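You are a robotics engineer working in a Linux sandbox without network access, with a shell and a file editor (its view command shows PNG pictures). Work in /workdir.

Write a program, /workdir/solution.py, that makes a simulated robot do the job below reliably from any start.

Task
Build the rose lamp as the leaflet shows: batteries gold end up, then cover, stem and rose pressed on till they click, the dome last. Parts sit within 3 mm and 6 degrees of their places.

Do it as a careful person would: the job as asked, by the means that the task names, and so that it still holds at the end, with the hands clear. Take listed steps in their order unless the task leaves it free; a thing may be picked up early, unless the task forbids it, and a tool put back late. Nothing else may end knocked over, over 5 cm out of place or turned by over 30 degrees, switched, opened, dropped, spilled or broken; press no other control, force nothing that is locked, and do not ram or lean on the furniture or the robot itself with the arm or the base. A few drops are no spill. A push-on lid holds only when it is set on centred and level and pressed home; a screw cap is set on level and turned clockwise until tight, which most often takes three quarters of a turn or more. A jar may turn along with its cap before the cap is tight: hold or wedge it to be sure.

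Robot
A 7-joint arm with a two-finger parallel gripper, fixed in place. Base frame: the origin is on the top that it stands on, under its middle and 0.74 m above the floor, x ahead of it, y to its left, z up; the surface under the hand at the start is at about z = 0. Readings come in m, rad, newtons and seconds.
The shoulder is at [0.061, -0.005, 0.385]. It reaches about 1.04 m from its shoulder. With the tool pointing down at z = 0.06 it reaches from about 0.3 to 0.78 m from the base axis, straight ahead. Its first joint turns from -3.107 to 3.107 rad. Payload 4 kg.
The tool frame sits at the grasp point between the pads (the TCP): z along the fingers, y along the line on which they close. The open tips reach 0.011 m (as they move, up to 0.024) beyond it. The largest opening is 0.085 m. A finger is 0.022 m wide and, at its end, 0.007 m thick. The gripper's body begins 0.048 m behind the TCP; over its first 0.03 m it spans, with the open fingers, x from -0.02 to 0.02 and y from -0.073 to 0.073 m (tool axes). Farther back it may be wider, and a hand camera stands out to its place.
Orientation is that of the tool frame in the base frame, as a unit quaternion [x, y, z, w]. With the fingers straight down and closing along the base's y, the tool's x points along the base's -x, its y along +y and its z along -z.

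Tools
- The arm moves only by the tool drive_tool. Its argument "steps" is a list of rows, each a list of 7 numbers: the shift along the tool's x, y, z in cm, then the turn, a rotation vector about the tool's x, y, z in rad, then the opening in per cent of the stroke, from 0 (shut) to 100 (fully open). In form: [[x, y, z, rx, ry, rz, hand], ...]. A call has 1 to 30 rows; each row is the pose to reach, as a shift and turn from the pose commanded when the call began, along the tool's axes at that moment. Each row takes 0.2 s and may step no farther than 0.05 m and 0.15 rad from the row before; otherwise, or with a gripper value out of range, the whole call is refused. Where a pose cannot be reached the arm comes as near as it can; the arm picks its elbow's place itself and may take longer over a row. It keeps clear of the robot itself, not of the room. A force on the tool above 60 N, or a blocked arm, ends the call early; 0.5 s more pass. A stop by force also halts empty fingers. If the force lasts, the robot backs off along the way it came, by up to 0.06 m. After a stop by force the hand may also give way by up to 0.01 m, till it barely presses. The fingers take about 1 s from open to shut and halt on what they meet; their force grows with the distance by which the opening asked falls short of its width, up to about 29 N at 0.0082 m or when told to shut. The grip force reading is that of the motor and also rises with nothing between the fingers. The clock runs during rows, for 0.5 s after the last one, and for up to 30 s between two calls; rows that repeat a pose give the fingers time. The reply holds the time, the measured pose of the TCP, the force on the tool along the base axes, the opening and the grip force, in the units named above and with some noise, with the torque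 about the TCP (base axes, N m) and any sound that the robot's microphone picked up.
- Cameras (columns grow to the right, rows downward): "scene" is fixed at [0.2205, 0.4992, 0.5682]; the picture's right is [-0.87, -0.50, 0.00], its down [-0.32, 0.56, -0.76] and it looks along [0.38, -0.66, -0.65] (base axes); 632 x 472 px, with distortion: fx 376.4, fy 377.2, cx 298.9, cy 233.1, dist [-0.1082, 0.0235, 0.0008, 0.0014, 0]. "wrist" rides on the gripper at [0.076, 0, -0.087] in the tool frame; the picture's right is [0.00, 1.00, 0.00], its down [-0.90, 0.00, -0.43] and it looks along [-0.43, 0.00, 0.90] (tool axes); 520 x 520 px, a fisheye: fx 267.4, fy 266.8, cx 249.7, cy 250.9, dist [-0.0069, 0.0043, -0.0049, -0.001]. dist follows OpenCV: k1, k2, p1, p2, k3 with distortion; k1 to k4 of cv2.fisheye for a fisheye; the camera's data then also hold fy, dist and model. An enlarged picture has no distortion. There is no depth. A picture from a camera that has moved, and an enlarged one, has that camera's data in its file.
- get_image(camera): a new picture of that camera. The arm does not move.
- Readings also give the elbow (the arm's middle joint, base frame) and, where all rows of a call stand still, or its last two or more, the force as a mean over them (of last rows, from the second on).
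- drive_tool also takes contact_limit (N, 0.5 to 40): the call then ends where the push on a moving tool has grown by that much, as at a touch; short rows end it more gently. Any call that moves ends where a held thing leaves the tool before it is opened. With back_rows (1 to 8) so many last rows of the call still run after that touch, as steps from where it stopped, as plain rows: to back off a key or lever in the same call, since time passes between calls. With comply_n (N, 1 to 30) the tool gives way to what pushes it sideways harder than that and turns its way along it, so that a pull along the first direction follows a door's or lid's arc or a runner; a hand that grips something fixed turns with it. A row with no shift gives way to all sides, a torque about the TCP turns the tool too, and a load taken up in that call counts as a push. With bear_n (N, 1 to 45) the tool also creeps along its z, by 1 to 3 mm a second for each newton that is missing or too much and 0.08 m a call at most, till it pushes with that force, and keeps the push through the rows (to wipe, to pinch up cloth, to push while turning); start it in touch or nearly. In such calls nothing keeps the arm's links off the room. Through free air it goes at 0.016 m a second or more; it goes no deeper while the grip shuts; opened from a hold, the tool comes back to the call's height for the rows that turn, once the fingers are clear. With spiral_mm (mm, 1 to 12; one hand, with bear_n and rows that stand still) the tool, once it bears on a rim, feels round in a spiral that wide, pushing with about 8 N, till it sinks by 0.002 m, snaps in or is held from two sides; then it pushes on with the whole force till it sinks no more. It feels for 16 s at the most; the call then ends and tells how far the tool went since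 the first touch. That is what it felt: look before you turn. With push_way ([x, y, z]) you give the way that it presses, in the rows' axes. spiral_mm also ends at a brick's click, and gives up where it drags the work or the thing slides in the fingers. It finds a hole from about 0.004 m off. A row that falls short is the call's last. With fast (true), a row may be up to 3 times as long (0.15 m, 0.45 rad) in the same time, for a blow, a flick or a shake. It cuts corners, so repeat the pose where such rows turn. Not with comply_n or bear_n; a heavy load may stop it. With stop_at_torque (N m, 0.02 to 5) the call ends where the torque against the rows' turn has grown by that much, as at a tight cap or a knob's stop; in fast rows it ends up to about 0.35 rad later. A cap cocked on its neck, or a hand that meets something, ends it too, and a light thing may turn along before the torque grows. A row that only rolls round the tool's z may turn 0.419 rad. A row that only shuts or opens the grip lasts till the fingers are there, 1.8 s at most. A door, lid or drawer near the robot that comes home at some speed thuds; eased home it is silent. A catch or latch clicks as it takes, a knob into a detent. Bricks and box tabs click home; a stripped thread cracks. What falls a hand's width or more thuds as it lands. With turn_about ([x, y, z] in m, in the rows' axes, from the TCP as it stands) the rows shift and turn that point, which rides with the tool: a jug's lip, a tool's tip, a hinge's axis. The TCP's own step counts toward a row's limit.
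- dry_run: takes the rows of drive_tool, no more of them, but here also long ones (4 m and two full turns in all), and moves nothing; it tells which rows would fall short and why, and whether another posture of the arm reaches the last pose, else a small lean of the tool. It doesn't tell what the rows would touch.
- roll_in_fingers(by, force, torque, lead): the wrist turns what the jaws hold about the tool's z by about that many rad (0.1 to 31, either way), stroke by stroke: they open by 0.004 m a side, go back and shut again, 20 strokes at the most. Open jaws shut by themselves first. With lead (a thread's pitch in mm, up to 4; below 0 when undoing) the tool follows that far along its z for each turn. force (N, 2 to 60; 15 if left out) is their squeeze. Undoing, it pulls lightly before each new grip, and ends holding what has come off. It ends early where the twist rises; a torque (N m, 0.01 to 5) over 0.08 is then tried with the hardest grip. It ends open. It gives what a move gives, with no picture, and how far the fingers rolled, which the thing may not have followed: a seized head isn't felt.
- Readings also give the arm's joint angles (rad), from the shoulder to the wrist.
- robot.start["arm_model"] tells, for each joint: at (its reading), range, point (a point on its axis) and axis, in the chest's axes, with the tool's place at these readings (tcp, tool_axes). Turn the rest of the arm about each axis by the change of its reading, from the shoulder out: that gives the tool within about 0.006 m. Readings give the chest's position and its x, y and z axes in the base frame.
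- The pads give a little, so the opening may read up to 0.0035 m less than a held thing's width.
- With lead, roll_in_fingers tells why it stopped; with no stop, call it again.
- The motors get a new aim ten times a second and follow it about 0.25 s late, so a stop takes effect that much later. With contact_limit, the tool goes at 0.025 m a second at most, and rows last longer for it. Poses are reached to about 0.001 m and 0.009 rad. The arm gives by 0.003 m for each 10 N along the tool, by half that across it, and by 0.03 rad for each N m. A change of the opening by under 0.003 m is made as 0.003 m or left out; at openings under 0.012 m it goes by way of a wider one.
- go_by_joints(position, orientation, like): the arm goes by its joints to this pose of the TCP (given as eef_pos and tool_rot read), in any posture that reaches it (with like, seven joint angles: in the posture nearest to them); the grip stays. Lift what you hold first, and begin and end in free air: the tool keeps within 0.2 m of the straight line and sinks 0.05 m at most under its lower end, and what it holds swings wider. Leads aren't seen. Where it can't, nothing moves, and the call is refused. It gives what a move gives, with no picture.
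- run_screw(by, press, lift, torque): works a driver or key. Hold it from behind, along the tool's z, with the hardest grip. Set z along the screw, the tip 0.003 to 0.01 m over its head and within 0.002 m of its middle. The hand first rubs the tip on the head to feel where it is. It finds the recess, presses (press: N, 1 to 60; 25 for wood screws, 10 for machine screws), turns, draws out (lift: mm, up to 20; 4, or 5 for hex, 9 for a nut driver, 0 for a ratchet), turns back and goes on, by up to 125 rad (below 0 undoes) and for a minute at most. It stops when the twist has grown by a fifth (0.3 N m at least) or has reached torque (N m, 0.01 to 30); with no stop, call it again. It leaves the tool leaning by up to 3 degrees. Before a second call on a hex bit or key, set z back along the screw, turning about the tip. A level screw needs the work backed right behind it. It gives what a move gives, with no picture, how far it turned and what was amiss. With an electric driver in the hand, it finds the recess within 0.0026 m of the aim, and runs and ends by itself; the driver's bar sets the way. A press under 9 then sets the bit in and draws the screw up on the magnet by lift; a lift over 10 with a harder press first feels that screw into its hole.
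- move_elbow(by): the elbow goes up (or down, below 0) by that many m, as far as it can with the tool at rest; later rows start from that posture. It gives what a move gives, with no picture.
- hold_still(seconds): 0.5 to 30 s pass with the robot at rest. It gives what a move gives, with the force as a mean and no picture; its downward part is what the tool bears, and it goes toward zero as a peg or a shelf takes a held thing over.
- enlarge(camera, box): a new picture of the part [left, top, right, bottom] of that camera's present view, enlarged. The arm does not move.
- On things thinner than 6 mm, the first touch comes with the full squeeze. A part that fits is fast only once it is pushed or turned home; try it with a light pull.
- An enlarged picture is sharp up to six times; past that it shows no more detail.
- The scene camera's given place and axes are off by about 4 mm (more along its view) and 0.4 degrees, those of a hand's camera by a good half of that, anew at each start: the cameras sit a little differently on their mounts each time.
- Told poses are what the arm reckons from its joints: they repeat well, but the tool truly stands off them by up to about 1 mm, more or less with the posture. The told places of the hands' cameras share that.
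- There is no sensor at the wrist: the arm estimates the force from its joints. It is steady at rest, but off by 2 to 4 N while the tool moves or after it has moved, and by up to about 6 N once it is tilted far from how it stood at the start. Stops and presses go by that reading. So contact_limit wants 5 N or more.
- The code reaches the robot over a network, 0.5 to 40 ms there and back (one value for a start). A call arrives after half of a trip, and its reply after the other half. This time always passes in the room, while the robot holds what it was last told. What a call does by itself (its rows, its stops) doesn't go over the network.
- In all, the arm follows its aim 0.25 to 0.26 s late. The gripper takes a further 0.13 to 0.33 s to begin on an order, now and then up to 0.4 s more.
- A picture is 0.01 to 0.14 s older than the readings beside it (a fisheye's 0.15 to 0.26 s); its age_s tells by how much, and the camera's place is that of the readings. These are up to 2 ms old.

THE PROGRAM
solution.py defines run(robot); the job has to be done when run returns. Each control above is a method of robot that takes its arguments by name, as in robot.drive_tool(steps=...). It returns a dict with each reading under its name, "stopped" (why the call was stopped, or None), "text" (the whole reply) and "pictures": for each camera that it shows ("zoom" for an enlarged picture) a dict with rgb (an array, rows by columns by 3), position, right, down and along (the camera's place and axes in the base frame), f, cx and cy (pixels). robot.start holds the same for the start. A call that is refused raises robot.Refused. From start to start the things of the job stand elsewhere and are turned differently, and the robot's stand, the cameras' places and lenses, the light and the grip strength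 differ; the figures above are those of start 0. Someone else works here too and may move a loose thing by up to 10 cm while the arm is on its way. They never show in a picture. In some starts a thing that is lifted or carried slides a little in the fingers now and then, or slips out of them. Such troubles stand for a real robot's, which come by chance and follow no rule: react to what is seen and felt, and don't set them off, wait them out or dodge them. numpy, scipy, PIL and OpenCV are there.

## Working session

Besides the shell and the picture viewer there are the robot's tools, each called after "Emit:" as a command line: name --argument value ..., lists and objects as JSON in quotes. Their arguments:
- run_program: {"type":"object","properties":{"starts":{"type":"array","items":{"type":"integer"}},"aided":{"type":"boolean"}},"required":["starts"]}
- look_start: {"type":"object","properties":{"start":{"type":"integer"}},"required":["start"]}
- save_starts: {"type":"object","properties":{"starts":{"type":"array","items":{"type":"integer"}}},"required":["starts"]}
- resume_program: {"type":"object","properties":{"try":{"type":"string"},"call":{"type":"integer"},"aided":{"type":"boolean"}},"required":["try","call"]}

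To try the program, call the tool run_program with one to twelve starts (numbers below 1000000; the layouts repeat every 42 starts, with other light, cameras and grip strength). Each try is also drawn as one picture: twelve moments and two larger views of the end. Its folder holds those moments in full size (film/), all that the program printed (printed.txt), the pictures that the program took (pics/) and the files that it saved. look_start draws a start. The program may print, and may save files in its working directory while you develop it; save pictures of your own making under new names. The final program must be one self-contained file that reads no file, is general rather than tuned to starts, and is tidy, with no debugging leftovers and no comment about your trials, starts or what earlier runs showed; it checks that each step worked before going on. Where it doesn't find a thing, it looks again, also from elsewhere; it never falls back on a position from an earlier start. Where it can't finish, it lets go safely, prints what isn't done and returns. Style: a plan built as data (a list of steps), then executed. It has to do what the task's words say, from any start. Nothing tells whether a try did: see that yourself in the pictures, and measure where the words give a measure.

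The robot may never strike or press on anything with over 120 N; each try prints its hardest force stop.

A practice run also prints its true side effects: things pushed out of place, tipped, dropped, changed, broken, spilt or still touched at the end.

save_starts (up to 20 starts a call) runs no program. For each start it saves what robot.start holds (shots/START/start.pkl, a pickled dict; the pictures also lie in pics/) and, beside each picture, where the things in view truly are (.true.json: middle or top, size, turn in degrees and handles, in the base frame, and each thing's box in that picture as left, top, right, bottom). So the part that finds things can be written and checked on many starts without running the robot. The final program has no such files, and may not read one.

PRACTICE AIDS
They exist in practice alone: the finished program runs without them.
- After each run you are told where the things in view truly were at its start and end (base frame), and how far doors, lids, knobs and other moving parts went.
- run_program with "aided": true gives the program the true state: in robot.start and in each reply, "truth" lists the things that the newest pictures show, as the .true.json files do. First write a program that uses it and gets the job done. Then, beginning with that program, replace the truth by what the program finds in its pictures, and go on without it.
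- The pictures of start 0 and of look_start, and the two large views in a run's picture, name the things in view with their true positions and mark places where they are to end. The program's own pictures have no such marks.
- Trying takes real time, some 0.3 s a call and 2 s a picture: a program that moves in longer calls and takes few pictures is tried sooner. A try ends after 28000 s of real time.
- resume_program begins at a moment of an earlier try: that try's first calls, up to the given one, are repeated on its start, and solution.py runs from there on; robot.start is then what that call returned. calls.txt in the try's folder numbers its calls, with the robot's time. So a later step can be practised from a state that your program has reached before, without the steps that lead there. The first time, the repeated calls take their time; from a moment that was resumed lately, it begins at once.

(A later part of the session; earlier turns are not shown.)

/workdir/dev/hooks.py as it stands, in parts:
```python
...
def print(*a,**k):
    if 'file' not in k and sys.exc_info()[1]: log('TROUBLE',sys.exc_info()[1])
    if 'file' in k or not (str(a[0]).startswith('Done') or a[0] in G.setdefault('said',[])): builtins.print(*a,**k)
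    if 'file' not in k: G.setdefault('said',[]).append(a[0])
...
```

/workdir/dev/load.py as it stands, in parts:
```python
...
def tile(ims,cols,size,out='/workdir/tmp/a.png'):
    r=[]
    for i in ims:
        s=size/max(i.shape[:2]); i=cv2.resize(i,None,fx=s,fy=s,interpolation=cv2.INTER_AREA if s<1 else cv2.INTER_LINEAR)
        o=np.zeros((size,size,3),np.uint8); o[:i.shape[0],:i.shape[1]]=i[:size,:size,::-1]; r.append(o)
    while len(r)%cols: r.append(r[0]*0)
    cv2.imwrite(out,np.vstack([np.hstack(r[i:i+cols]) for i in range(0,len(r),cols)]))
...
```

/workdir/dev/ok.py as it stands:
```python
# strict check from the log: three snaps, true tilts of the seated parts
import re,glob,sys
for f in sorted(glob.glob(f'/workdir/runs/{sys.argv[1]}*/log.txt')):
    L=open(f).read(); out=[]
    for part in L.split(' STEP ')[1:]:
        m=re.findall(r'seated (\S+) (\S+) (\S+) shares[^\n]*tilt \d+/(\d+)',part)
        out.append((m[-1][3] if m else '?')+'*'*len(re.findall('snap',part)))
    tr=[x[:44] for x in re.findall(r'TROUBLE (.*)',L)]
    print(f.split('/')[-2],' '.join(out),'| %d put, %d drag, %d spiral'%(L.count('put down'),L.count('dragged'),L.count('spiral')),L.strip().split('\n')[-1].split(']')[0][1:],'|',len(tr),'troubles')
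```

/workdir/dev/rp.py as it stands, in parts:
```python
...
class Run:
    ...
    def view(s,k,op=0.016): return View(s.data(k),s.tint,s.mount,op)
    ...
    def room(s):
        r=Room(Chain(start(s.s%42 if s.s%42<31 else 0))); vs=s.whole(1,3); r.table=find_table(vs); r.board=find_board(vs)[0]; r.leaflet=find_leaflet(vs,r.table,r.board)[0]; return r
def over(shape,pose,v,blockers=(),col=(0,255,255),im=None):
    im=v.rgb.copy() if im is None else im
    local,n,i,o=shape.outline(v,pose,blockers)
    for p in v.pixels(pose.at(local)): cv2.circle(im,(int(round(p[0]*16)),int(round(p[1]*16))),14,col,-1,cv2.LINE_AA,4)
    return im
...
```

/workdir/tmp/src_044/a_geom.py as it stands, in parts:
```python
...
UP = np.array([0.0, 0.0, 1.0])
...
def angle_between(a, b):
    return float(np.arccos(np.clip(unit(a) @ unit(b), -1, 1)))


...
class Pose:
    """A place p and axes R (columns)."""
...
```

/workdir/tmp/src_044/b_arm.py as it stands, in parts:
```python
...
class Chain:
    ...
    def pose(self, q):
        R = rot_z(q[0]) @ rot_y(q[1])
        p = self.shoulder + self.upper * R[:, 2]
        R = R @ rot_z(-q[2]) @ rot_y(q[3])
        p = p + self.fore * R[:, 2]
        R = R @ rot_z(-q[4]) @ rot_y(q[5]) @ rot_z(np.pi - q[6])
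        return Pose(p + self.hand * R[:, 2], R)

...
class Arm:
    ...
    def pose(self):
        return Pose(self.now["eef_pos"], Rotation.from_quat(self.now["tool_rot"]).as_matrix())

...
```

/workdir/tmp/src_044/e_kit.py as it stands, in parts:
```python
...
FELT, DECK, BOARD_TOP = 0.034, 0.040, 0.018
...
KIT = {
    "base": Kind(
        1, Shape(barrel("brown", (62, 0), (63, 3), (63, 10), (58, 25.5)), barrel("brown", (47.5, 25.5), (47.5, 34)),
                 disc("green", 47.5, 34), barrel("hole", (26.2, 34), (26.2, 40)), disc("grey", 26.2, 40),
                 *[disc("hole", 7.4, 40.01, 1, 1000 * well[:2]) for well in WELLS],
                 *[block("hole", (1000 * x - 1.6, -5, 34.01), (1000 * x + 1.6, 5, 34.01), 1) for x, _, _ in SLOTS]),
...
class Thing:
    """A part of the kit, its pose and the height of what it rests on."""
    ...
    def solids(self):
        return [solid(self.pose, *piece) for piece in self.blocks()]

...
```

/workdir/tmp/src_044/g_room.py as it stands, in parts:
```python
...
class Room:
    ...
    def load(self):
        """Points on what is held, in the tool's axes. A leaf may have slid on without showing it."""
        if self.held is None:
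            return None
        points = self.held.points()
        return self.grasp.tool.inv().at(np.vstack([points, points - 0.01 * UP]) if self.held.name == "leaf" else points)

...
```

Emit:
run_program --starts '[40,41,85,36,300,301,302,303,304,305,306,307]' --aided true

```text
start 40: the program ran to its end; ended at 1229 s after 757 calls; force stops 0; side effects: none; picture: runs/045_start40/film.png
truly, at the start (base frame, m): lamp base middle [0.361, 0.128, 0.02], turned -39.0 degrees; battery middle [0.523, 0.423, 0.025], turned 151.0 degrees; battery middle [0.556, 0.392, 0.025], turned -40.0 degrees; battery middle [0.659, 0.332, 0.025], turned -166.0 degrees; leaf pick middle [0.605, 0.251, 0.042], turned -135.0 degrees; leaf pick middle [0.562, 0.208, 0.042], turned -135.0 degrees; lamp dome middle [0.341, -0.066, 0.072], turned 36.0 degrees; battery cover middle [0.58, 0.127, 0.037], turned -135.0 degrees; light stem middle [0.602, 0.33, 0.006], turned -75.0 degrees; lamp rose middle [0.694, 0.216, 0.038], turned -177.0 degrees; lamp parts board middle [0.541, 0.23, 0.009], turned -135.0 degrees; rose lamp leaflet middle [0.657, -0.028, 0.133], turned -135.0 degrees
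truly, at the end (base frame, m): lamp base middle [0.362, 0.128, 0.02], turned -39.0 degrees; leaf pick middle [0.391, 0.104, 0.058], turned -40.0 degrees; leaf pick middle [0.332, 0.153, 0.058], turned -39.0 degrees; lamp dome middle [0.361, 0.128, 0.099], turned 70.0 degrees; battery cover middle [0.362, 0.128, 0.053], turned -155.0 degrees; light stem middle [0.362, 0.128, 0.082], turned -51.0 degrees; lamp rose middle [0.363, 0.126, 0.114], turned -41.0 degrees; lamp parts board middle [0.541, 0.23, 0.009], turned -135.0 degrees; rose lamp leaflet middle [0.657, -0.028, 0.133], turned -135.0 degrees

start 41: the program ran to its end; ended at 1056 s after 665 calls; force stops 0; side effects: none; picture: runs/045_start41/film.png
truly, at the start (base frame, m): lamp base middle [0.468, 0.076, 0.02], turned 175.0 degrees; battery middle [0.498, 0.423, 0.025], turned -13.0 degrees; battery middle [0.541, 0.403, 0.025], turned -119.0 degrees; battery middle [0.484, 0.32, 0.025], turned -60.0 degrees; leaf pick middle [0.675, 0.251, 0.042], turned -135.0 degrees; leaf pick middle [0.633, 0.208, 0.042], turned -135.0 degrees; lamp dome middle [0.376, -0.062, 0.072], turned 131.0 degrees; battery cover middle [0.651, 0.127, 0.037], turned -135.0 degrees; light stem middle [0.809, 0.253, 0.006], turned 1.0 degrees; lamp rose middle [0.691, 0.348, 0.02], turned 16.0 degrees; lamp parts board middle [0.612, 0.23, 0.009], turned -135.0 degrees
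truly, at the end (base frame, m): lamp base middle [0.469, 0.076, 0.02], turned 175.0 degrees; leaf pick middle [0.507, 0.073, 0.058], turned 175.0 degrees; leaf pick middle [0.43, 0.08, 0.058], turned -5.0 degrees; lamp dome middle [0.469, 0.077, 0.099], turned 166.0 degrees; battery cover middle [0.469, 0.076, 0.053], turned -75.0 degrees; light stem middle [0.469, 0.076, 0.082], turned 96.0 degrees; lamp rose middle [0.469, 0.077, 0.113], turned 148.0 degrees; lamp parts board middle [0.612, 0.23, 0.009], turned -135.0 degrees; rose lamp leaflet middle [0.728, -0.028, 0.133], turned -135.0 degrees

start 85: the program ran to its end; ended at 991 s after 638 calls; force stops 0; side effects: none; picture: runs/045_start85/film.png
truly, at the start (base frame, m): lamp base middle [0.342, 0.183, 0.02], turned -21.0 degrees; battery middle [0.509, 0.471, 0.025], turned 132.0 degrees; battery middle [0.503, 0.342, 0.029], turned -137.0 degrees; battery middle [0.463, 0.304, 0.029], turned -137.0 degrees; leaf pick middle [0.639, 0.276, 0.042], turned -137.0 degrees; leaf pick middle [0.595, 0.235, 0.042], turned -137.0 degrees; lamp dome middle [0.36, -0.036, 0.072], turned 57.0 degrees; battery cover middle [0.609, 0.153, 0.037], turned -137.0 degrees; light stem middle [0.514, 0.256, 0.029], turned -137.0 degrees; lamp rose middle [0.679, 0.352, 0.02], turned -141.0 degrees; rose lamp leaflet middle [0.693, 0.007, 0.133], turned -135.0 degrees; lamp parts board middle [0.574, 0.257, 0.009], turned -137.0 degrees
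truly, at the end (base frame, m): lamp base middle [0.342, 0.184, 0.02], turned -21.0 degrees; leaf pick middle [0.378, 0.17, 0.058], turned 159.0 degrees; leaf pick middle [0.306, 0.198, 0.058], turned -21.0 degrees; lamp dome middle [0.342, 0.183, 0.099], turned 103.0 degrees; battery cover middle [0.342, 0.184, 0.053], turned -153.0 degrees; light stem middle [0.342, 0.184, 0.082], turned -142.0 degrees; lamp rose middle [0.342, 0.184, 0.113], turned 14.0 degrees; lamp parts board middle [0.574, 0.257, 0.009], turned -137.0 degrees; rose lamp leaflet middle [0.693, 0.007, 0.133], turned -135.0 degrees

start 36: the program ran to its end; ended at 977 s after 618 calls; force stops 0; side effects: none; picture: runs/045_start36/film.png
truly, at the start (base frame, m): lamp base middle [0.445, 0.025, 0.02], turned -73.0 degrees; battery middle [0.491, 0.317, 0.025], turned -60.0 degrees; battery middle [0.503, 0.431, 0.025], turned 58.0 degrees; battery middle [0.678, 0.316, 0.025], turned -162.0 degrees; leaf pick middle [0.675, 0.18, 0.042], turned -135.0 degrees; leaf pick middle [0.633, 0.138, 0.042], turned -135.0 degrees; lamp dome middle [0.407, -0.202, 0.072], turned 15.0 degrees; battery cover middle [0.651, 0.056, 0.037], turned -135.0 degrees; light stem middle [0.503, 0.203, 0.024], turned -147.0 degrees; lamp rose middle [0.733, 0.228, 0.02], turned -14.0 degrees; rose lamp leaflet middle [0.738, -0.095, 0.133], turned -135.0 degrees; lamp parts board middle [0.612, 0.159, 0.009], turned -135.0 degrees
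truly, at the end (base frame, m): lamp base middle [0.445, 0.025, 0.02], turned -73.0 degrees; leaf pick middle [0.457, -0.012, 0.058], turned 107.0 degrees; leaf pick middle [0.434, 0.062, 0.058], turned -73.0 degrees; lamp dome middle [0.445, 0.026, 0.099], turned 46.0 degrees; battery cover middle [0.445, 0.025, 0.053], turned -79.0 degrees; lamp rose middle [0.446, 0.025, 0.113], turned 120.0 degrees; lamp parts board middle [0.612, 0.159, 0.009], turned -135.0 degrees; rose lamp leaflet middle [0.738, -0.095, 0.133], turned -135.0 degrees

start 300: the program ran to its end; ended at 1038 s after 664 calls; force stops 0; side effects: none; picture: runs/045_start300/film.png
truly, at the start (base frame, m): lamp base middle [0.383, 0.169, 0.02], turned -13.0 degrees; battery middle [0.505, 0.424, 0.025], turned 17.0 degrees; battery middle [0.653, 0.447, 0.025], turned 87.0 degrees; battery middle [0.812, 0.329, 0.025], turned -24.0 degrees; leaf pick middle [0.705, 0.276, 0.042], turned -135.0 degrees; leaf pick middle [0.662, 0.234, 0.042], turned -135.0 degrees; lamp dome middle [0.43, -0.076, 0.072], turned 127.0 degrees; battery cover middle [0.68, 0.152, 0.037], turned -135.0 degrees; light stem middle [0.581, 0.251, 0.029], turned -135.0 degrees; lamp rose middle [0.672, 0.329, 0.038], turned -148.0 degrees; rose lamp leaflet middle [0.773, 0.016, 0.133], turned -136.0 degrees
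truly, at the end (base frame, m): lamp base middle [0.383, 0.169, 0.02], turned -13.0 degrees; leaf pick middle [0.421, 0.16, 0.058], turned 166.0 degrees; leaf pick middle [0.346, 0.178, 0.058], turned 167.0 degrees; lamp dome middle [0.383, 0.17, 0.099], turned 78.0 degrees; battery cover middle [0.383, 0.169, 0.053], turned -28.0 degrees; light stem middle [0.383, 0.169, 0.082], turned -171.0 degrees; lamp rose middle [0.383, 0.169, 0.113], turned 68.0 degrees; lamp parts board middle [0.641, 0.255, 0.009], turned -135.0 degrees; rose lamp leaflet middle [0.773, 0.016, 0.133], turned -136.0 degrees
press the cover on: the cover has slid in the fingers

start 301: the program ran to its end; ended at 2287 s after 1459 calls; force stops 0; side effects: none; picture: runs/045_start301/film.png
truly, at the start (base frame, m): lamp base middle [0.216, 0.285, 0.02], turned 172.0 degrees; battery middle [0.166, 0.644, 0.025], turned 55.0 degrees; battery middle [0.232, 0.671, 0.025], turned 102.0 degrees; battery middle [0.313, 0.703, 0.025], turned 10.0 degrees; leaf pick middle [0.35, 0.605, 0.042], turned -90.0 degrees; leaf pick middle [0.35, 0.545, 0.042], turned -90.0 degrees; lamp dome middle [0.374, 0.213, 0.072], turned 90.0 degrees; battery cover middle [0.42, 0.5, 0.037], turned -90.0 degrees; light stem middle [0.421, 0.672, 0.006], turned 166.0 degrees; lamp rose middle [0.303, 0.497, 0.038], turned 4.0 degrees; lamp parts board middle [0.32, 0.545, 0.009], turned -90.0 degrees
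truly, at the end (base frame, m): lamp base middle [0.216, 0.286, 0.02], turned 172.0 degrees; leaf pick middle [0.254, 0.28, 0.058], turned 172.0 degrees; leaf pick middle [0.178, 0.291, 0.058], turned -8.0 degrees; lamp dome middle [0.217, 0.285, 0.099], turned 122.0 degrees; battery cover middle [0.216, 0.286, 0.053], turned -16.0 degrees; light stem middle [0.216, 0.286, 0.082], turned 88.0 degrees; lamp rose middle [0.216, 0.286, 0.113], turned 30.0 degrees; lamp parts board middle [0.32, 0.545, 0.009], turned -90.0 degrees; rose lamp leaflet middle [0.579, 0.472, 0.133], turned -90.0 degrees
put battery 1 in, gold end up: a part is no longer where it was
press the stem on: the part slipped out of the fingers
press the stem on: the base is no longer where it was

start 302: the program ran to its end; ended at 966 s after 631 calls; force stops 0; side effects: none; picture: runs/045_start302/film.png
truly, at the start (base frame, m): lamp base middle [0.335, 0.173, 0.02], turned 4.0 degrees; battery middle [0.599, 0.414, 0.025], turned 151.0 degrees; battery middle [0.412, 0.43, 0.025], turned -96.0 degrees; battery middle [0.447, 0.352, 0.025], turned 88.0 degrees; leaf pick middle [0.64, 0.286, 0.042], turned -135.0 degrees; leaf pick middle [0.598, 0.244, 0.042], turned -135.0 degrees; lamp dome middle [0.401, -0.036, 0.072], turned -125.0 degrees; battery cover middle [0.615, 0.163, 0.037], turned -135.0 degrees; light stem middle [0.516, 0.262, 0.029], turned -135.0 degrees; lamp rose middle [0.574, 0.467, 0.02], turned -168.0 degrees; lamp parts board middle [0.576, 0.265, 0.009], turned -135.0 degrees; rose lamp leaflet middle [0.693, 0.007, 0.133], turned -135.0 degrees
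truly, at the end (base frame, m): lamp base middle [0.335, 0.173, 0.02], turned 4.0 degrees; leaf pick middle [0.373, 0.176, 0.058], turned -176.0 degrees; leaf pick middle [0.296, 0.171, 0.058], turned 4.0 degrees; lamp dome middle [0.335, 0.174, 0.099], turned -86.0 degrees; battery cover middle [0.335, 0.173, 0.053], turned -157.0 degrees; lamp rose middle [0.335, 0.173, 0.113], turned 41.0 degrees; lamp parts board middle [0.576, 0.265, 0.009], turned -135.0 degrees; rose lamp leaflet middle [0.693, 0.007, 0.133], turned -135.0 degrees

start 303: the program ran to its end; ended at 1149 s after 718 calls; force stops 0; side effects: none; picture: runs/045_start303/film.png
truly, at the start (base frame, m): lamp base middle [0.485, 0.123, 0.02], turned 41.0 degrees; battery middle [0.557, 0.462, 0.025], turned 34.0 degrees; battery middle [0.631, 0.46, 0.025], turned 106.0 degrees; battery middle [0.518, 0.355, 0.025], turned -102.0 degrees; leaf pick middle [0.711, 0.286, 0.042], turned -135.0 degrees; leaf pick middle [0.668, 0.244, 0.042], turned -135.0 degrees; lamp dome middle [0.377, -0.034, 0.072], turned -155.0 degrees; battery cover middle [0.686, 0.162, 0.037], turned -135.0 degrees; light stem middle [0.723, 0.395, 0.006], turned 96.0 degrees; lamp rose middle [0.772, 0.324, 0.02], turned -48.0 degrees; rose lamp leaflet middle [0.763, 0.007, 0.133], turned -135.0 degrees; lamp parts board middle [0.647, 0.265, 0.009], turned -135.0 degrees
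truly, at the end (base frame, m): lamp base middle [0.425, 0.134, 0.02], turned 42.0 degrees; leaf pick middle [0.454, 0.159, 0.058], turned 42.0 degrees; leaf pick middle [0.397, 0.108, 0.058], turned 42.0 degrees; lamp dome middle [0.425, 0.134, 0.099], turned -142.0 degrees; battery cover middle [0.425, 0.134, 0.053], turned 131.0 degrees; lamp rose middle [0.426, 0.134, 0.113], turned 95.0 degrees; lamp parts board middle [0.647, 0.265, 0.009], turned -135.0 degrees; rose lamp leaflet middle [0.763, 0.007, 0.133], turned -135.0 degrees
push leaf 2 into its slot: the part slipped out of the fingers

start 304: the program ran to its end; ended at 1057 s after 637 calls; force stops 0; side effects: none; picture: runs/045_start304/film.png
truly, at the start (base frame, m): lamp base middle [0.378, -0.044, 0.02], turned -19.0 degrees; battery middle [0.785, -0.035, 0.025], turned 120.0 degrees; battery middle [0.686, 0.046, 0.025], turned 3.0 degrees; battery middle [0.595, -0.06, 0.029], turned -180.0 degrees; leaf pick middle [0.705, -0.2, 0.042], turned -180.0 degrees; leaf pick middle [0.645, -0.2, 0.042], turned -180.0 degrees; lamp dome middle [0.311, -0.212, 0.072], turned -167.0 degrees; battery cover middle [0.6, -0.27, 0.037], turned -180.0 degrees; light stem middle [0.777, -0.255, 0.006], turned -153.0 degrees; lamp rose middle [0.801, -0.111, 0.02], turned 173.0 degrees; lamp parts board middle [0.645, -0.17, 0.009], turned -180.0 degrees; rose lamp leaflet middle [0.558, -0.427, 0.133], turned 180.0 degrees
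truly, at the end (base frame, m): lamp base middle [0.378, -0.044, 0.02], turned -20.0 degrees; leaf pick middle [0.342, -0.031, 0.058], turned 161.0 degrees; leaf pick middle [0.414, -0.057, 0.058], turned 160.0 degrees; lamp dome middle [0.378, -0.043, 0.099], turned -127.0 degrees; battery cover middle [0.378, -0.044, 0.053], turned 126.0 degrees; light stem middle [0.378, -0.044, 0.082], turned 89.0 degrees; lamp rose middle [0.379, -0.044, 0.113], turned -27.0 degrees; lamp parts board middle [0.645, -0.17, 0.009], turned -180.0 degrees; rose lamp leaflet middle [0.558, -0.427, 0.133], turned 180.0 degrees

start 305: the program ran to its end; ended at 1109 s after 711 calls; force stops 0; side effects: none; picture: runs/045_start305/film.png
truly, at the start (base frame, m): lamp base middle [0.277, 0.111, 0.02], turned 92.0 degrees; battery middle [0.443, 0.493, 0.025], turned -120.0 degrees; battery middle [0.58, 0.362, 0.025], turned 137.0 degrees; battery middle [0.428, 0.272, 0.029], turned -135.0 degrees; leaf pick middle [0.605, 0.251, 0.042], turned -135.0 degrees; leaf pick middle [0.562, 0.208, 0.042], turned -135.0 degrees; lamp dome middle [0.315, -0.113, 0.072], turned -24.0 degrees; battery cover middle [0.58, 0.127, 0.037], turned -135.0 degrees; light stem middle [0.481, 0.226, 0.029], turned -135.0 degrees; lamp rose middle [0.659, 0.204, 0.038], turned -140.0 degrees; rose lamp leaflet middle [0.657, -0.028, 0.133], turned -135.0 degrees; lamp parts board middle [0.541, 0.23, 0.009], turned -135.0 degrees
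truly, at the end (base frame, m): lamp base middle [0.277, 0.111, 0.02], turned 92.0 degrees; leaf pick middle [0.276, 0.149, 0.058], turned -88.0 degrees; leaf pick middle [0.279, 0.073, 0.058], turned -88.0 degrees; lamp dome middle [0.277, 0.111, 0.099], turned 11.0 degrees; battery cover middle [0.277, 0.111, 0.053], turned -65.0 degrees; light stem middle [0.277, 0.111, 0.082], turned -147.0 degrees; lamp rose middle [0.277, 0.111, 0.113], turned 135.0 degrees; lamp parts board middle [0.541, 0.229, 0.009], turned -135.0 degrees; rose lamp leaflet middle [0.657, -0.028, 0.133], turned -135.0 degrees

start 306: the program ran to its end; ended at 1112 s after 684 calls; force stops 0; side effects: none; picture: runs/045_start306/film.png
truly, at the start (base frame, m): lamp base middle [0.44, 0.153, 0.02], turned -51.0 degrees; battery middle [0.698, 0.409, 0.025], turned 100.0 degrees; battery middle [0.493, 0.427, 0.025], turned -116.0 degrees; battery middle [0.534, 0.308, 0.029], turned -135.0 degrees; leaf pick middle [0.711, 0.286, 0.042], turned -135.0 degrees; leaf pick middle [0.668, 0.244, 0.042], turned -135.0 degrees; lamp dome middle [0.424, -0.095, 0.072], turned 170.0 degrees; battery cover middle [0.686, 0.163, 0.037], turned -135.0 degrees; light stem middle [0.791, 0.31, 0.006], turned -46.0 degrees; lamp rose middle [0.677, 0.349, 0.038], turned -131.0 degrees; lamp parts board middle [0.647, 0.265, 0.009], turned -135.0 degrees
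truly, at the end (base frame, m): lamp base middle [0.44, 0.153, 0.02], turned -51.0 degrees; leaf pick middle [0.464, 0.123, 0.058], turned 129.0 degrees; leaf pick middle [0.416, 0.183, 0.058], turned 129.0 degrees; lamp dome middle [0.44, 0.154, 0.099], turned -159.0 degrees; battery cover middle [0.44, 0.153, 0.053], turned 128.0 degrees; light stem middle [0.44, 0.153, 0.082], turned -60.0 degrees; lamp rose middle [0.44, 0.153, 0.113], turned 78.0 degrees; lamp parts board middle [0.647, 0.265, 0.009], turned -135.0 degrees; rose lamp leaflet middle [0.763, 0.007, 0.133], turned -135.0 degrees

start 307: the program ran to its end; ended at 1137 s after 693 calls; force stops 0; side effects: none; picture: runs/045_start307/film.png
truly, at the start (base frame, m): lamp base middle [0.338, 0.059, 0.02], turned -156.0 degrees; battery middle [0.669, 0.299, 0.025], turned -135.0 degrees; battery middle [0.459, 0.419, 0.025], turned 14.0 degrees; battery middle [0.499, 0.201, 0.029], turned -135.0 degrees; leaf pick middle [0.675, 0.18, 0.042], turned -135.0 degrees; leaf pick middle [0.633, 0.138, 0.042], turned -135.0 degrees; lamp dome middle [0.356, -0.173, 0.072], turned 156.0 degrees; battery cover middle [0.651, 0.056, 0.037], turned -135.0 degrees; light stem middle [0.628, 0.356, 0.006], turned 62.0 degrees; lamp rose middle [0.702, 0.237, 0.02], turned 144.0 degrees; lamp parts board middle [0.612, 0.159, 0.009], turned -135.0 degrees; rose lamp leaflet middle [0.716, -0.112, 0.133], turned -136.0 degrees
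truly, at the end (base frame, m): lamp base middle [0.336, 0.058, 0.02], turned -156.0 degrees; leaf pick middle [0.301, 0.043, 0.058], turned 24.0 degrees; leaf pick middle [0.371, 0.074, 0.058], turned -156.0 degrees; lamp dome middle [0.336, 0.059, 0.099], turned -158.0 degrees; battery cover middle [0.336, 0.058, 0.053], turned -49.0 degrees; lamp rose middle [0.336, 0.058, 0.113], turned -82.0 degrees; lamp parts board middle [0.612, 0.159, 0.009], turned -135.0 degrees; rose lamp leaflet middle [0.716, -0.112, 0.133], turned -136.0 degrees
press the stem on: the part slipped out of the fingers
```

```bash
cd /workdir; python3 dev/ok.py 045; grep -h "seated" runs/045_start40/log.txt | cut -c1-150; echo; grep -n -A40 "STEP press the rose" runs/045_start40/log.txt | cut -c1-200 | head -40
```

```text
045_start300 0 0 0 0* 0* 0 0 1* 0 | 0 put, 0 drag, 0 spiral 664 p153 1038/1082s | 1 troubles
045_start301 0 0 0 0* 1* 0 0 1* 0 | 3 put, 0 drag, 0 spiral 1459 p266 2287/2049s | 15 troubles
045_start302 0 0 0 0* 0* 0 0 0* 0 | 0 put, 0 drag, 0 spiral 631 p144 966/997s | 0 troubles
045_start303 0 0 0 0* 1* 0 0 1* 0 | 1 put, 0 drag, 0 spiral 718 p156 1149/1189s | 1 troubles
045_start304 0 0 0 0* 1* 0 0 1* 0 | 0 put, 0 drag, 2 spiral 637 p140 1057/1071s | 0 troubles
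045_start305 0 0 0 0* 1* 0 0 1* 0 | 0 put, 0 drag, 0 spiral 711 p156 1109/1132s | 0 troubles
045_start306 0 0 0 0* 1* 0 0 0* 0 | 1 put, 0 drag, 0 spiral 684 p156 1112/1204s | 0 troubles
045_start307 0 0 0 0* 0* 0 0 1* 0 | 1 put, 0 drag, 1 spiral 693 p157 1137/1204s | 1 troubles
045_start36 0 0 0 0* 0* 0 0 1* 0 | 0 put, 0 drag, 1 spiral 618 p138 977/1040s | 0 troubles
045_start40 0 0 0 0* 1* 0 0 4* 0 | 1 put, 1 drag, 2 spiral 757 p162 1229/1263s | 0 troubles
045_start41 0 0 0 0* 1* 0 0 0* 0 | 1 put, 0 drag, 2 spiral 665 p144 1056/1141s | 0 troubles
045_start85 0 0 0 0* 0* 0 0 1* 0 | 0 put, 0 drag, 0 spiral 638 p142 991/1060s | 0 troubles
[108 p25 171/216s]   seated 0.5 -0.2 0.4 shares 0.65 0.26 err[1.1 0.7 0. ] tilt 0/0 yaw -39/-136.0
[162 p37 251/283s]   seated 0.3 0.1 0.2 shares 0.61 0.26 err[ 1.  -0.2  0.4] tilt 0/0 yaw -39/-145.0
[233 p53 370/461s]   seated 0.6 0.1 0.4 shares 0.55 0.24 err[1.  0.6 0.4] tilt 0/0 yaw -39/-148.0
[312 p71 483/562s]   seated 0.1 0.6 0.7 shares 0.39 0.39 err[0.2 0.3 0.1] tilt 1/0 yaw -39/-155.0
[479 p104 782/856s]   seated 0.9 0.7 0.9 shares 0.49 0.46 err[1.2 0.  0.7] tilt 1/1 yaw -39/-63.0
[554 p118 894/954s]   seated 0.4 0.3 0.3 shares 0.59 0.59 err[ 0.5 -0.3  0.3] tilt 0/0 yaw -40/-39.0
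[622 p132 999/1057s]   seated 1.2 0.4 0.5 shares 0.45 0.46 err[1.6 0.  0.5] tilt 1/0 yaw -40/-40.0
[699 p148 1126/1178s]   seated 3.3 1.6 3.7 shares 0.38 0.37 err[0.7 0.1 0.6] tilt 4/4 yaw -40/-41.0
[756 p162 1224/1262s]   seated 1.3 0.3 0.2 shares 0.34 0.71 err[ 1.4  0.8 -0.1] tilt 0/0 yaw 0/70.0

132:[622 p132 999/1057s] STEP press the rose on
133-[628 p134 1006/1066s]   board 2 share 0.90 moved [ 0.1  0.1 -0. ] rot [ 0.  0. -0.]
134-[636 p136 1019/1079s]   measure dome True floor 0.0 share 0.52 err[ 0.8  0.5 -0.5] tilt 0/0 yaw -0/36.0 
135-[652 p140 1049/1108s]   measure rose True floor 0.0 share 0.29 err[0.3 0.2 1.4] tilt 9/0 yaw -3/-177.0 
136-[652 p140 1049/1109s]   pick rose w43 c0.1 lean 1 roll 0 ease 0.64 op 59 to [362.3 128.4  93. ]
137-[663 p141 1068/1120s]   picked: last look share 0.30 moved [-0.  -0.1 -0. ] rot [-0. -0.  0.] op 41.6 g 32.6
138-[663 p141 1068/1120s]   insert c0.1 lean 10 roll 0 ease 0.40 op 59
139-[670 p142 1078/1129s]    hold share 0.27 best 0.30 moved [-1.8  0.  -0.8] rot [ 0.   0.2 -0. ] err[ 1.5 -0.9 -2.8] tilt 0/10 yaw 135/-40.0
140-[670 p142 1078/1129s]    DRIFT rose [ 0.2  0.2 -3. ] -10
141-[672 p143 1080/1131s]    base share 0.76 moved [-0.5 -0.1  0. ] rot [ 0.   0.  -0.1] err[-0.1  0.3  0. ] tilt 0/0 yaw -40/-39.0
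142-[675 p144 1083/1137s]    hold share 0.29 best 0.30 moved [-0.1  0.2  0.1] rot [0.  0.1 0. ] err[ 1.1 -1.4 -1.9] tilt 0/10 yaw 135/-40.0
143-[675 p144 1083/1137s]    DRIFT rose [-0.1  1.  -2.2] -10
144-[677 p145 1085/1140s]    base share 0.85 moved [0.2 0.  0. ] rot [0.  0.  0.1] err[0.1 0.4 0. ] tilt 0/0 yaw -40/-39.0
145-[682 p145 1091/1146s]       drive_tool {'contact_limit': 9} p [362.5 127.9 142.4] F [1.7, 2.1, 0.3] op 41.3  touch 
146-[683 p145 1101/1157s]       drive_tool {'bear_n': 14, 'spiral_mm': 4} p [364.9 123.1 135.7] F [1.7, 1.5, 0.1] op 41.3  it sank and bears again, or is held from two sides 
147-[684 p145 1104/1160s]       drive_tool {'bear_n': 14} p [366.1 123.3 134.4] F [1.1, 0.7, 14.9] op 41.3  
148-[685 p145 1106/1162s]       drive_tool {'bear_n': 18} p [366.1 123.  130.6] F [0.7, 0.2, 19.1] op 41.3  snap
149-[686 p145 1109/1165s]       drive_tool {'bear_n': 14} p [366.1 122.8 130.6] F [1.1, 0.6, 14.2] op 41.3  
150-[686 p145 1109/1165s]   inserted True left [ 3.9 -5.2 -2.3] F [1.1, 0.6, 14.2]
151-[699 p148 1126/1178s]   seated 3.3 1.6 3.7 shares 0.38 0.37 err[0.7 0.1 0.6] tilt 4/4 yaw -40/-41.0
152-[699 p148 1126/1178s] STEP set the dome over it all
153-[705 p150 1133/1183s]   board 2 share 0.94 moved [ 0.4  2.3 -0. ] rot [-0.  -0.   0.3]
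154-[711 p152 1143/1192s]   measure dome True floor 0.0 share 0.41 err[ 0.8  0.9 -0.5] tilt 0/0 yaw -0/36.0 
155-[711 p152 1143/1192s]   pick dome w20 c0.1 lean 10 roll -0 ease 0.35 op 36 to [362.3 129.   27. ]
156-[722 p153 1163/1201s]   picked: last look share 0.47 moved [-0.2  0.   0. ] rot [ 0.  0. -0.] op 19.7 g 32.5
157-[722 p153 1163/1201s]   insert c0.1 lean 10 roll -0 ease 0.50 op 36
158-[725 p154 1168/1209s]    hold share 0.49 best 0.49 moved [-0.8  0.1  0.1] rot [ 0.  -0.4 -0. ] err[ 0.5  0.3 -0.2] tilt 1/0 yaw 34/70.0
159-[727 p155 1173/1213s]    base share 0.53 moved [-0.1 -0.2  0. ] rot [ 0.  -0.   0.1] err[0.2 0.9 0. ] tilt 0/0 yaw -40/-39.0
160-[730 p156 1176/1220s]    hold share 0.51 best 0.51 moved [-0.3 -0.1  0.3] rot [-0.  -0.2  0. ] err[ 0.8 -0.2  0.5] tilt 0/1 yaw 34/70.0
161-[732 p157 1182/1223s]    base share 0.53 moved [-0.1 -0.3  0. ] rot [ 0.  -0.   0.1] err[0.1 0.6 0. ] tilt 0/0 yaw -40/-39.0
162-[737 p158 1195/1235s]    hold share 0.52 best 0.59 moved [ 0.1 -0.  -0. ] rot [-0.  0.  0.] err[-0.   0.4 -0.2] tilt 0/1 yaw 34/70.0
163-[739 p159 1200/1238s]    base share 0.43 moved [-0.1  0.3  0. ] rot [-0.   0.  -0.4] err[0.  0.9 0. ] tilt 0/0 yaw -40/-39.0
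164-[744 p159 1208/1246s]       drive_tool {'bear_n': 5} p [364.7 129.8 178.5] F [3.6, 1.1, 4.2] op 19.7  
165-[744 p159 1208/1246s]   inserted False left [ 0.6 -0.1 -0.2] F [3.6, 1.1, 4.2]
166-[756 p162 1224/1262s]   seated 1.3 0.3 0.2 shares 0.34 0.71 err[ 1.4  0.8 -0.1] tilt 0/0 yaw 0/70.0
167-[757 p162 1229/1263s] end stray 0.072 shelf 0.084
```

```bash
cd /workdir && awk '/STEP press the stem/,/STEP push leaf 1/' runs/045_start301/log.txt | cut -c1-190 | head -120
```

```text
[357 p81 566/617s] STEP press the stem on
[365 p83 577/624s]   board 2 share 0.81 moved [ 0.7 -1.6 -0. ] rot [ 0.  -0.  -0.1]
[375 p85 593/647s]   measure dome True floor 0.0 share 0.57 err[-0.3  0.2 -0.5] tilt 0/0 yaw -0/90.0 
[383 p87 612/661s]   measure stem True floor 0.0 share 0.82 err[-0.5 -0.2  0. ] tilt 90/91 yaw 167/166.0 
[383 p87 612/702s]   pick stem w12 c1.5 lean 30 roll -5 ease 0.19 op 19 to [215.9 285.3  60. ]
[395 p88 652/717s]   picked: last look share 0.72 moved [ 0.  -0.1  0. ] rot [-0.  -0.  -0.1] op 11.5 g 36.7
[395 p88 652/717s]   insert c1.2 lean 60 roll -0 ease 0.47 op 28
[402 p88 662/724s]       drive_tool {} p [294.8 328.7 121.2] F [-2.8, 0.1, -1.8] op 0.0  the held thing left the tool 
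[402 p88 662/724s] TROUBLE the part slipped out of the fingers
[409 p90 673/732s]   board 2 share 0.66 moved [ 0.1  1.1 -0. ] rot [ 0.  -0.   0.1]
[421 p94 688/747s]   found 6 ['stem[351 271   6]'] missing []
[433 p96 706/760s]   measure stem True floor 0.0 share 0.54 err[-0.8 -0.3  0. ] tilt 90/91 yaw 22/113.0 
[433 p96 706/763s]   pick dome w20 c0.1 lean 10 roll 0 ease 0.62 op 36 to [460. 110.   0.]
[446 p97 730/775s]   picked: last look share 0.57 moved [-0.1  0.   0. ] rot [ 0.  0. -0.] op 19.7 g 36.6
[446 p97 730/775s]   put down c0.1 lean 10 roll -0 ease 0.59 op 36 [460. 110.   0.] [0. 0. 1.]
[449 p98 734/788s]    hold share 0.40 best 0.40 moved [-0.5 -1.5  1.8] rot [ 0.4 -0.2 -0.1] err[-0.1 -0.9  0.2] tilt 0/2 yaw 45/135.0
[449 p98 734/788s]    DRIFT dome [ 0.6 -1.2  2. ] -2
[452 p98 748/796s]       drive_tool {'contact_limit': 5} p [461.1 112.  154.5] F [-2.4, -0.2, -0.1] op 19.7  touch 
[464 p101 764/810s]   board 3 share 0.77 moved [-0.8 -0.7 -0. ] rot [0.  0.  0.1]
[472 p103 779/826s]   measure stem True floor 0.0 share 0.63 err[-0.6 -0.5  0. ] tilt 90/91 yaw 22/113.0 
[472 p103 779/828s]   pick stem w12 c0.2 lean 20 roll -0 ease 0.67 op 28 to [215.9 285.3  60. ]
[487 p104 801/841s]   picked: last look share 0.67 moved [-0.2  0.4  0. ] rot [ 0.  -0.  -0.6] op 11.5 g 36.8
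[487 p104 801/841s]   insert c1.7 lean 70 roll -0 ease 0.26 op 28
[498 p105 816/857s]    hold share 0.58 best 0.58 moved [ 0.7 -0.3 -0.1] rot [ 0.  -0.4 -0.1] err[-0.  -0.3 -0.4] tilt 1/1 yaw 111/154.0
[500 p106 818/859s] TROUBLE the base is no longer where it was
[521 p110 854/900s]   measure base True floor 0.0 share 0.79 err[-0.1  0.2  0. ] tilt 0/0 yaw 172/172.0 [ 1.5  0.7  4.2  3.6 -1.5  1.1]
[521 p110 854/900s]   insert c1.6 lean 70 roll -0 ease 0.31 op 28
[542 p111 880/922s]    hold share 0.14 best 0.65 moved [0.5 0.1 1.1] rot [-0.   1.3  0. ] err[-0.6  0.3 -0.4] tilt 1/1 yaw 115/159.0
[544 p112 882/925s] TROUBLE the base is no longer where it was
[569 p116 926/978s]   measure base True floor 0.0 share 0.78 err[-0.1  0.3  0. ] tilt 0/0 yaw 172/172.0 [ 1.5  0.7  4.2  3.6 -1.5  1.1]
[569 p116 926/978s]   insert c1.7 lean 69 roll -0 ease 0.24 op 28
[588 p117 951/1000s]    hold share 0.54 best 0.55 moved [-0.3 -0.1  0.2] rot [0.  0.3 0. ] err[ 0.1  0.5 -0.6] tilt 0/0 yaw 118/162.0
[590 p118 952/1003s] TROUBLE the base is no longer where it was
[615 p122 997/1053s]   measure base True floor 0.0 share 0.77 err[-0.1  0.3  0. ] tilt 0/0 yaw 172/172.0 [ 1.5  0.7  4.2  3.6 -1.5  1.1]
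[615 p122 997/1053s]   insert c1.7 lean 69 roll 0 ease 0.23 op 28
[632 p123 1020/1071s]    hold share 0.39 best 0.65 moved [-0.3  0.2  1. ] rot [-0.   1.7  0.1] err[ 0.3  0.2 -0.1] tilt 2/1 yaw 109/153.0
[634 p124 1022/1073s] TROUBLE the base is no longer where it was
[662 p128 1070/1120s]   measure base True floor 0.0 share 0.73 err[-0.1  0.2  0. ] tilt 0/0 yaw 172/172.0 [ 1.5  0.7  4.2  3.6 -1.5  1.1]
[662 p128 1070/1121s]   put down c0.2 lean 23 roll -0 ease 0.93 op 28 [350.9 339.    6. ] [0.9 0.5 0. ]
[667 p129 1080/1129s]    hold share 0.43 best 0.78 moved [-1.3  0.1  0.3] rot [0.  1.2 0.1] err[ 0.2 -0.2  0. ] tilt 89/89 yaw 30/119.0
[667 p129 1080/1129s]    DRIFT stem [-1.4 -0.1  1.6] 4
[670 p129 1089/1135s]       drive_tool {'contact_limit': 5} p [381.6 357.3  28.1] F [-2.3, 1.0, -1.3] op 11.5  touch 
[682 p132 1105/1146s]   board 3 share 0.75 moved [ 0.2  0.4 -0. ] rot [0.  0.  0.1]
[690 p134 1119/1157s]   measure stem True floor 0.0 share 0.63 err[-1.  -0.1  0. ] tilt 90/91 yaw 30/121.0 
[690 p134 1119/1157s]   pick stem w12 c0.1 lean 20 roll 0 ease 0.87 op 28 to [215.9 285.2  60. ]
[703 p135 1140/1168s]   picked: last look share 0.74 moved [-0.1  0.   0. ] rot [ 0.  -0.  -0.1] op 11.5 g 37.1
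[703 p135 1140/1168s]   insert c1.7 lean 70 roll 0 ease 0.28 op 28
[720 p136 1161/1185s]    hold share 0.32 best 0.48 moved [-0.5  0.1 -0.2] rot [-0.  -0.1  0. ] err[ 0.5 -1.3  0.5] tilt 0/3 yaw 111/155.0
[720 p136 1161/1185s]    DRIFT stem [-0.6 -0.1  1.1] -3
[722 p137 1162/1186s] TROUBLE the base is no longer where it was
[743 p141 1197/1218s]   measure base True floor 0.0 share 0.79 err[-0.1  0.4  0. ] tilt 0/0 yaw 172/172.0 [ 1.5  0.7  4.2  3.6 -1.5  1.1]
[743 p141 1197/1218s]   insert c1.7 lean 70 roll 0 ease 0.25 op 28
[762 p142 1222/1235s]    hold share 0.32 best 0.50 moved [ 0.3 -0.1  0. ] rot [ 0. -0.  0.] err[-0.4 -0.5  0.5] tilt 0/3 yaw 109/153.0
[762 p142 1222/1235s]    DRIFT stem [-0.6  0.6  0.4] -3
[764 p143 1224/1237s] TROUBLE the base is no longer where it was
[785 p147 1260/1273s]   measure base True floor 0.0 share 0.81 err[-0.   0.3  0. ] tilt 0/0 yaw 172/172.0 [ 1.5  0.7  4.2  3.6 -1.5  1.1]
[785 p147 1260/1273s]   insert c1.7 lean 70 roll 0 ease 0.25 op 28
[806 p148 1288/1295s]    hold share 0.29 best 0.51 moved [-0.1  0.3  0. ] rot [-0.  0.  0.] err[-0.  -1.1  0.6] tilt 0/3 yaw 110/154.0
[806 p148 1288/1295s]    DRIFT stem [-0.8  0.6  1.1] -3
[808 p149 1290/1297s] TROUBLE the base is no longer where it was
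[829 p153 1326/1330s]   measure base True floor 0.0 share 0.78 err[-0.2  0.3  0. ] tilt 0/0 yaw 172/172.0 [ 1.5  0.7  4.2  3.6 -1.5  1.1]
[829 p153 1326/1330s]   insert c1.7 lean 70 roll 0 ease 0.26 op 28
[850 p154 1354/1346s]    hold share 0.41 best 0.50 moved [-1.3 -0.2 -0.9] rot [ 0.  -0.2 -0.1] err[ 0.3 -2.4  1.7] tilt 0/3 yaw 111/155.0
[850 p154 1354/1346s]    DRIFT stem [-2.4  0.5  1.9] -3
[852 p155 1355/1348s] TROUBLE the base is no longer where it was
[877 p159 1397/1380s]   measure base True floor 0.0 share 0.82 err[-0.2  0.3  0. ] tilt 0/0 yaw 172/172.0 [ 1.5  0.7  4.2  3.6 -1.5  1.1]
[877 p159 1397/1381s]   put down c0.4 lean 19 roll -0 ease 0.87 op 28 [359.  330.9   6. ] [0.5 0.9 0. ]
[880 p160 1404/1386s]    hold share 0.43 best 0.45 moved [ 0.7 -0.1  0.3] rot [0.  0.1 0. ] err[1.2 2.4 1.6] tilt 90/86 yaw 60/146.0
[880 p160 1404/1386s]    DRIFT stem [-2.8  0.1  2.1] 4
[883 p160 1414/1391s]       drive_tool {'contact_limit': 5} p [375.4 359.4  29.4] F [-1.2, 0.9, -1.7] op 11.5  touch 
[894 p163 1429/1401s]   board 3 share 0.69 moved [ 0.1 -0.1 -0. ] rot [ 0.  0. -0.]
[904 p165 1446/1414s]   measure stem True floor 0.0 share 0.55 err[-0.3  0.1  0. ] tilt 90/91 yaw 60/151.0 
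[904 p165 1446/1414s]   pick stem w12 c0.1 lean 20 roll -0 ease 0.88 op 28 to [215.8 285.3  60. ]
[917 p166 1468/1424s]   picked: last look share 0.69 moved [-0.  -0.1  0. ] rot [0.  0.  0.1] op 11.5 g 36.7
[917 p166 1468/1424s]   insert c1.6 lean 70 roll 0 ease 0.30 op 28
[932 p167 1488/1440s]    hold share 0.61 best 0.61 moved [ 0.1  0.  -0.4] rot [-0.  -0.7 -0. ] err[0.1 0.4 0.5] tilt 1/1 yaw 115/164.0
[934 p168 1489/1442s] TROUBLE the base is no longer where it was
[955 p172 1526/1477s]   measure base True floor 0.0 share 0.82 err[-0.1  0.3  0.1] tilt 0/0 yaw 172/172.0 [ 1.5  0.7  4.2  3.6 -1.5  1.1]
[955 p172 1526/1477s]   insert c1.7 lean 71 roll -0 ease 0.25 op 28
[976 p173 1553/1497s]    hold share 0.65 best 0.65 moved [-0.6  0.1 -0.2] rot [-0.  0. -0.] err[-0.5  0.5  0.3] tilt 0/1 yaw 109/155.0
[978 p174 1555/1500s] TROUBLE the base is no longer where it was
[999 p178 1591/1534s]   measure base True floor 0.0 share 0.80 err[-0.1  0.3  0.1] tilt 0/0 yaw 172/172.0 [ 1.5  0.7  4.2  3.6 -1.5  1.1]
[999 p178 1591/1534s]   insert c1.8 lean 71 roll -0 ease 0.22 op 28
[1022 p179 1620/1555s]    hold share 0.29 best 0.48 moved [-0.6 -0.2 -0.3] rot [ 0. -0.  0.] err[ 0.9 -0.6  5.5] tilt 0/2 yaw 119/165.0
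[1022 p179 1620/1555s]    DRIFT stem [-5.9 -0.4  2. ] -1
[1024 p180 1622/1558s] TROUBLE the base is no longer where it was
[1045 p184 1658/1592s]   measure base True floor 0.0 share 0.82 err[-0.1  0.3  0.1] tilt 0/0 yaw 172/172.0 [ 1.5  0.7  4.2  3.6 -1.5  1.1]
[1045 p184 1658/1592s]   insert c1.8 lean 71 roll -0 ease 0.23 op 28
[1064 p185 1685/1609s]    hold share 0.14 best 0.46 moved [-7.2 -0.2 10.3] rot [ 0.  11.2  0. ] err[-0.4  0.8 -3.9] tilt 11/3 yaw 107/153.0
[1064 p185 1685/1609s]    DRIFT stem [-6.9 -0.1  3.6] -2
[1066 p186 1686/1611s] TROUBLE the base is no longer where it was
[1086 p189 1720/1638s]       drive_tool {} p [223.5 299.3 190.4] F [-3.8, 0.4, -1.2] op 0.0  the held thing left the tool thud, thud
[1086 p189 1720/1638s] TROUBLE the part slipped out of the fingers
[1105 p193 1748/1658s]   measure base True floor 0.0 share 0.80 err[-0.2  0.3  0.1] tilt 0/0 yaw 172/172.0 [ 1.5  0.7  4.2  3.6 -1.5  1.1]
[1114 p196 1762/1668s]   board 3 share 0.79 moved [-0.2  0.1 -0. ] rot [0.  0.  0.1]
[1126 p200 1780/1682s]   found 7 ['stem[392 409   6]'] missing []
[1135 p202 1795/1692s]   measure stem True floor 0.0 share 0.51 err[-0.3 -0.4  0. ] tilt 90/91 yaw 154/65.0 
[1135 p202 1795/1693s]   pick stem w12 c1.2 lean 40 roll -5 ease 0.30 op 28 to [215.8 285.3  60.1]
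[1152 p203 1824/1705s]   picked: last look share 0.47 moved [-0.1 -0.1 -0. ] rot [0.  0.  0.2] op 11.5 g 36.9
[1152 p203 1824/1705s]   insert c0.8 lean 50 roll 0 ease 0.84 op 28
[1175 p204 1846/1722s]    hold share 0.75 best 0.75 moved [-0.6  0.3  0.9] rot [-0.1  1.4  0.1] err[-1.5 -0.3 -0.1] tilt 2/1 yaw 180/88.0
[1177 p205 1848/1724s]    base share 0.61 moved [-1.3  0.1  0. ] rot [ 0.   0.  -0.2] err[-0.8  0.3  0.1] tilt 0/0 yaw 171/172.0
[1180 p206 1851/1728s]    hold share 0.75 best 0.82 moved [-0.6 -0.2  1.1] rot [ 0.1 -1.2 -0. ] err[-2.8 -0.2 -0.3] tilt 1/0 yaw -180/89.0
[1182 p207 1852/1730s]    base share 0.59 moved [-0.6 -0.   0. ] rot [0.  0.  0.1] err[-1.   0.3  0.1] tilt 0/0 yaw 172/172.0
[1184 p207 1857/1734s]       drive_tool {'contact_limit': 9} p [238.7 283.4 102.2] F [-3.7, 0.9, -2.1] op 11.5  touch 
[1185 p207 1860/1736s]       drive_tool {'bear_n': 14} p [238.4 283.6  97.5] F [-1.5, -0.2, 14.4] op 11.5  snap
[1186 p207 1862/1738s]       drive_tool {'bear_n': 14} p [238.4 283.6  97.4] F [-1.5, 0.0, 14.5] op 11.5  
[1186 p207 1862/1738s]   inserted True left [ 0.5  0.3 -0.4] F [-1.5, 0.0, 14.5]
[1199 p210 1879/1749s]   seated 0.9 1.1 1.1 shares 0.35 0.32 err[-0.2  0.4  1.1] tilt 1/1 yaw 172/88.0
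[1199 p210 1879/1749s] STEP push leaf 1 into its slot
```

```bash
cd /workdir/dev && cat > t3.py <<'E'
from rp import *
r=Run('045_start301'); room=r.room()
F=pickle.load(open(r.d+'/fits.pkl','rb')); ims=[]
for k in (106,112,118,137,168,205):
    f=[f for f in F if f[0]==k and f[1]==['base']][-1]; r.mount[:]=f[8]
    v=r.view(k,0.0115); a,b=Pose(f[2],f[3]),Pose(f[4],f[5]); print(k,'share %.2f'%f[6],1000*(b.p-a.p),v.pose.p,np.degrees(angle_between(a.p-v.pose.p,-UP)))
    cover=Thing('cover',a@Pose(FELT*UP)); bl=cover.solids()
    im=over(KIT['base'].shape,a,v,bl); im=over(KIT['base'].shape,b,v,bl,(255,0,255),im); ims.append(im)
tile(ims,3,480)
E
python3 t3.py
```

```text
106 share 0.00 [0. 0. 0.] [0.2434 0.2155 0.2205] 18.77965425072995
112 share 0.00 [0. 0. 0.] [0.249  0.2164 0.2193] 19.22746188022241
118 share 0.00 [0. 0. 0.] [0.2526 0.2202 0.2208] 18.695690333799757
137 share 0.00 [0. 0. 0.] [0.2445 0.215  0.22  ] 19.008272066926114
168 share 0.00 [0. 0. 0.] [0.2492 0.2183 0.2205] 18.740338680174496
205 share 0.61 [-1.2883  0.1306  0.0007] [0.3468 0.272  0.1267] 46.105230881750764
```

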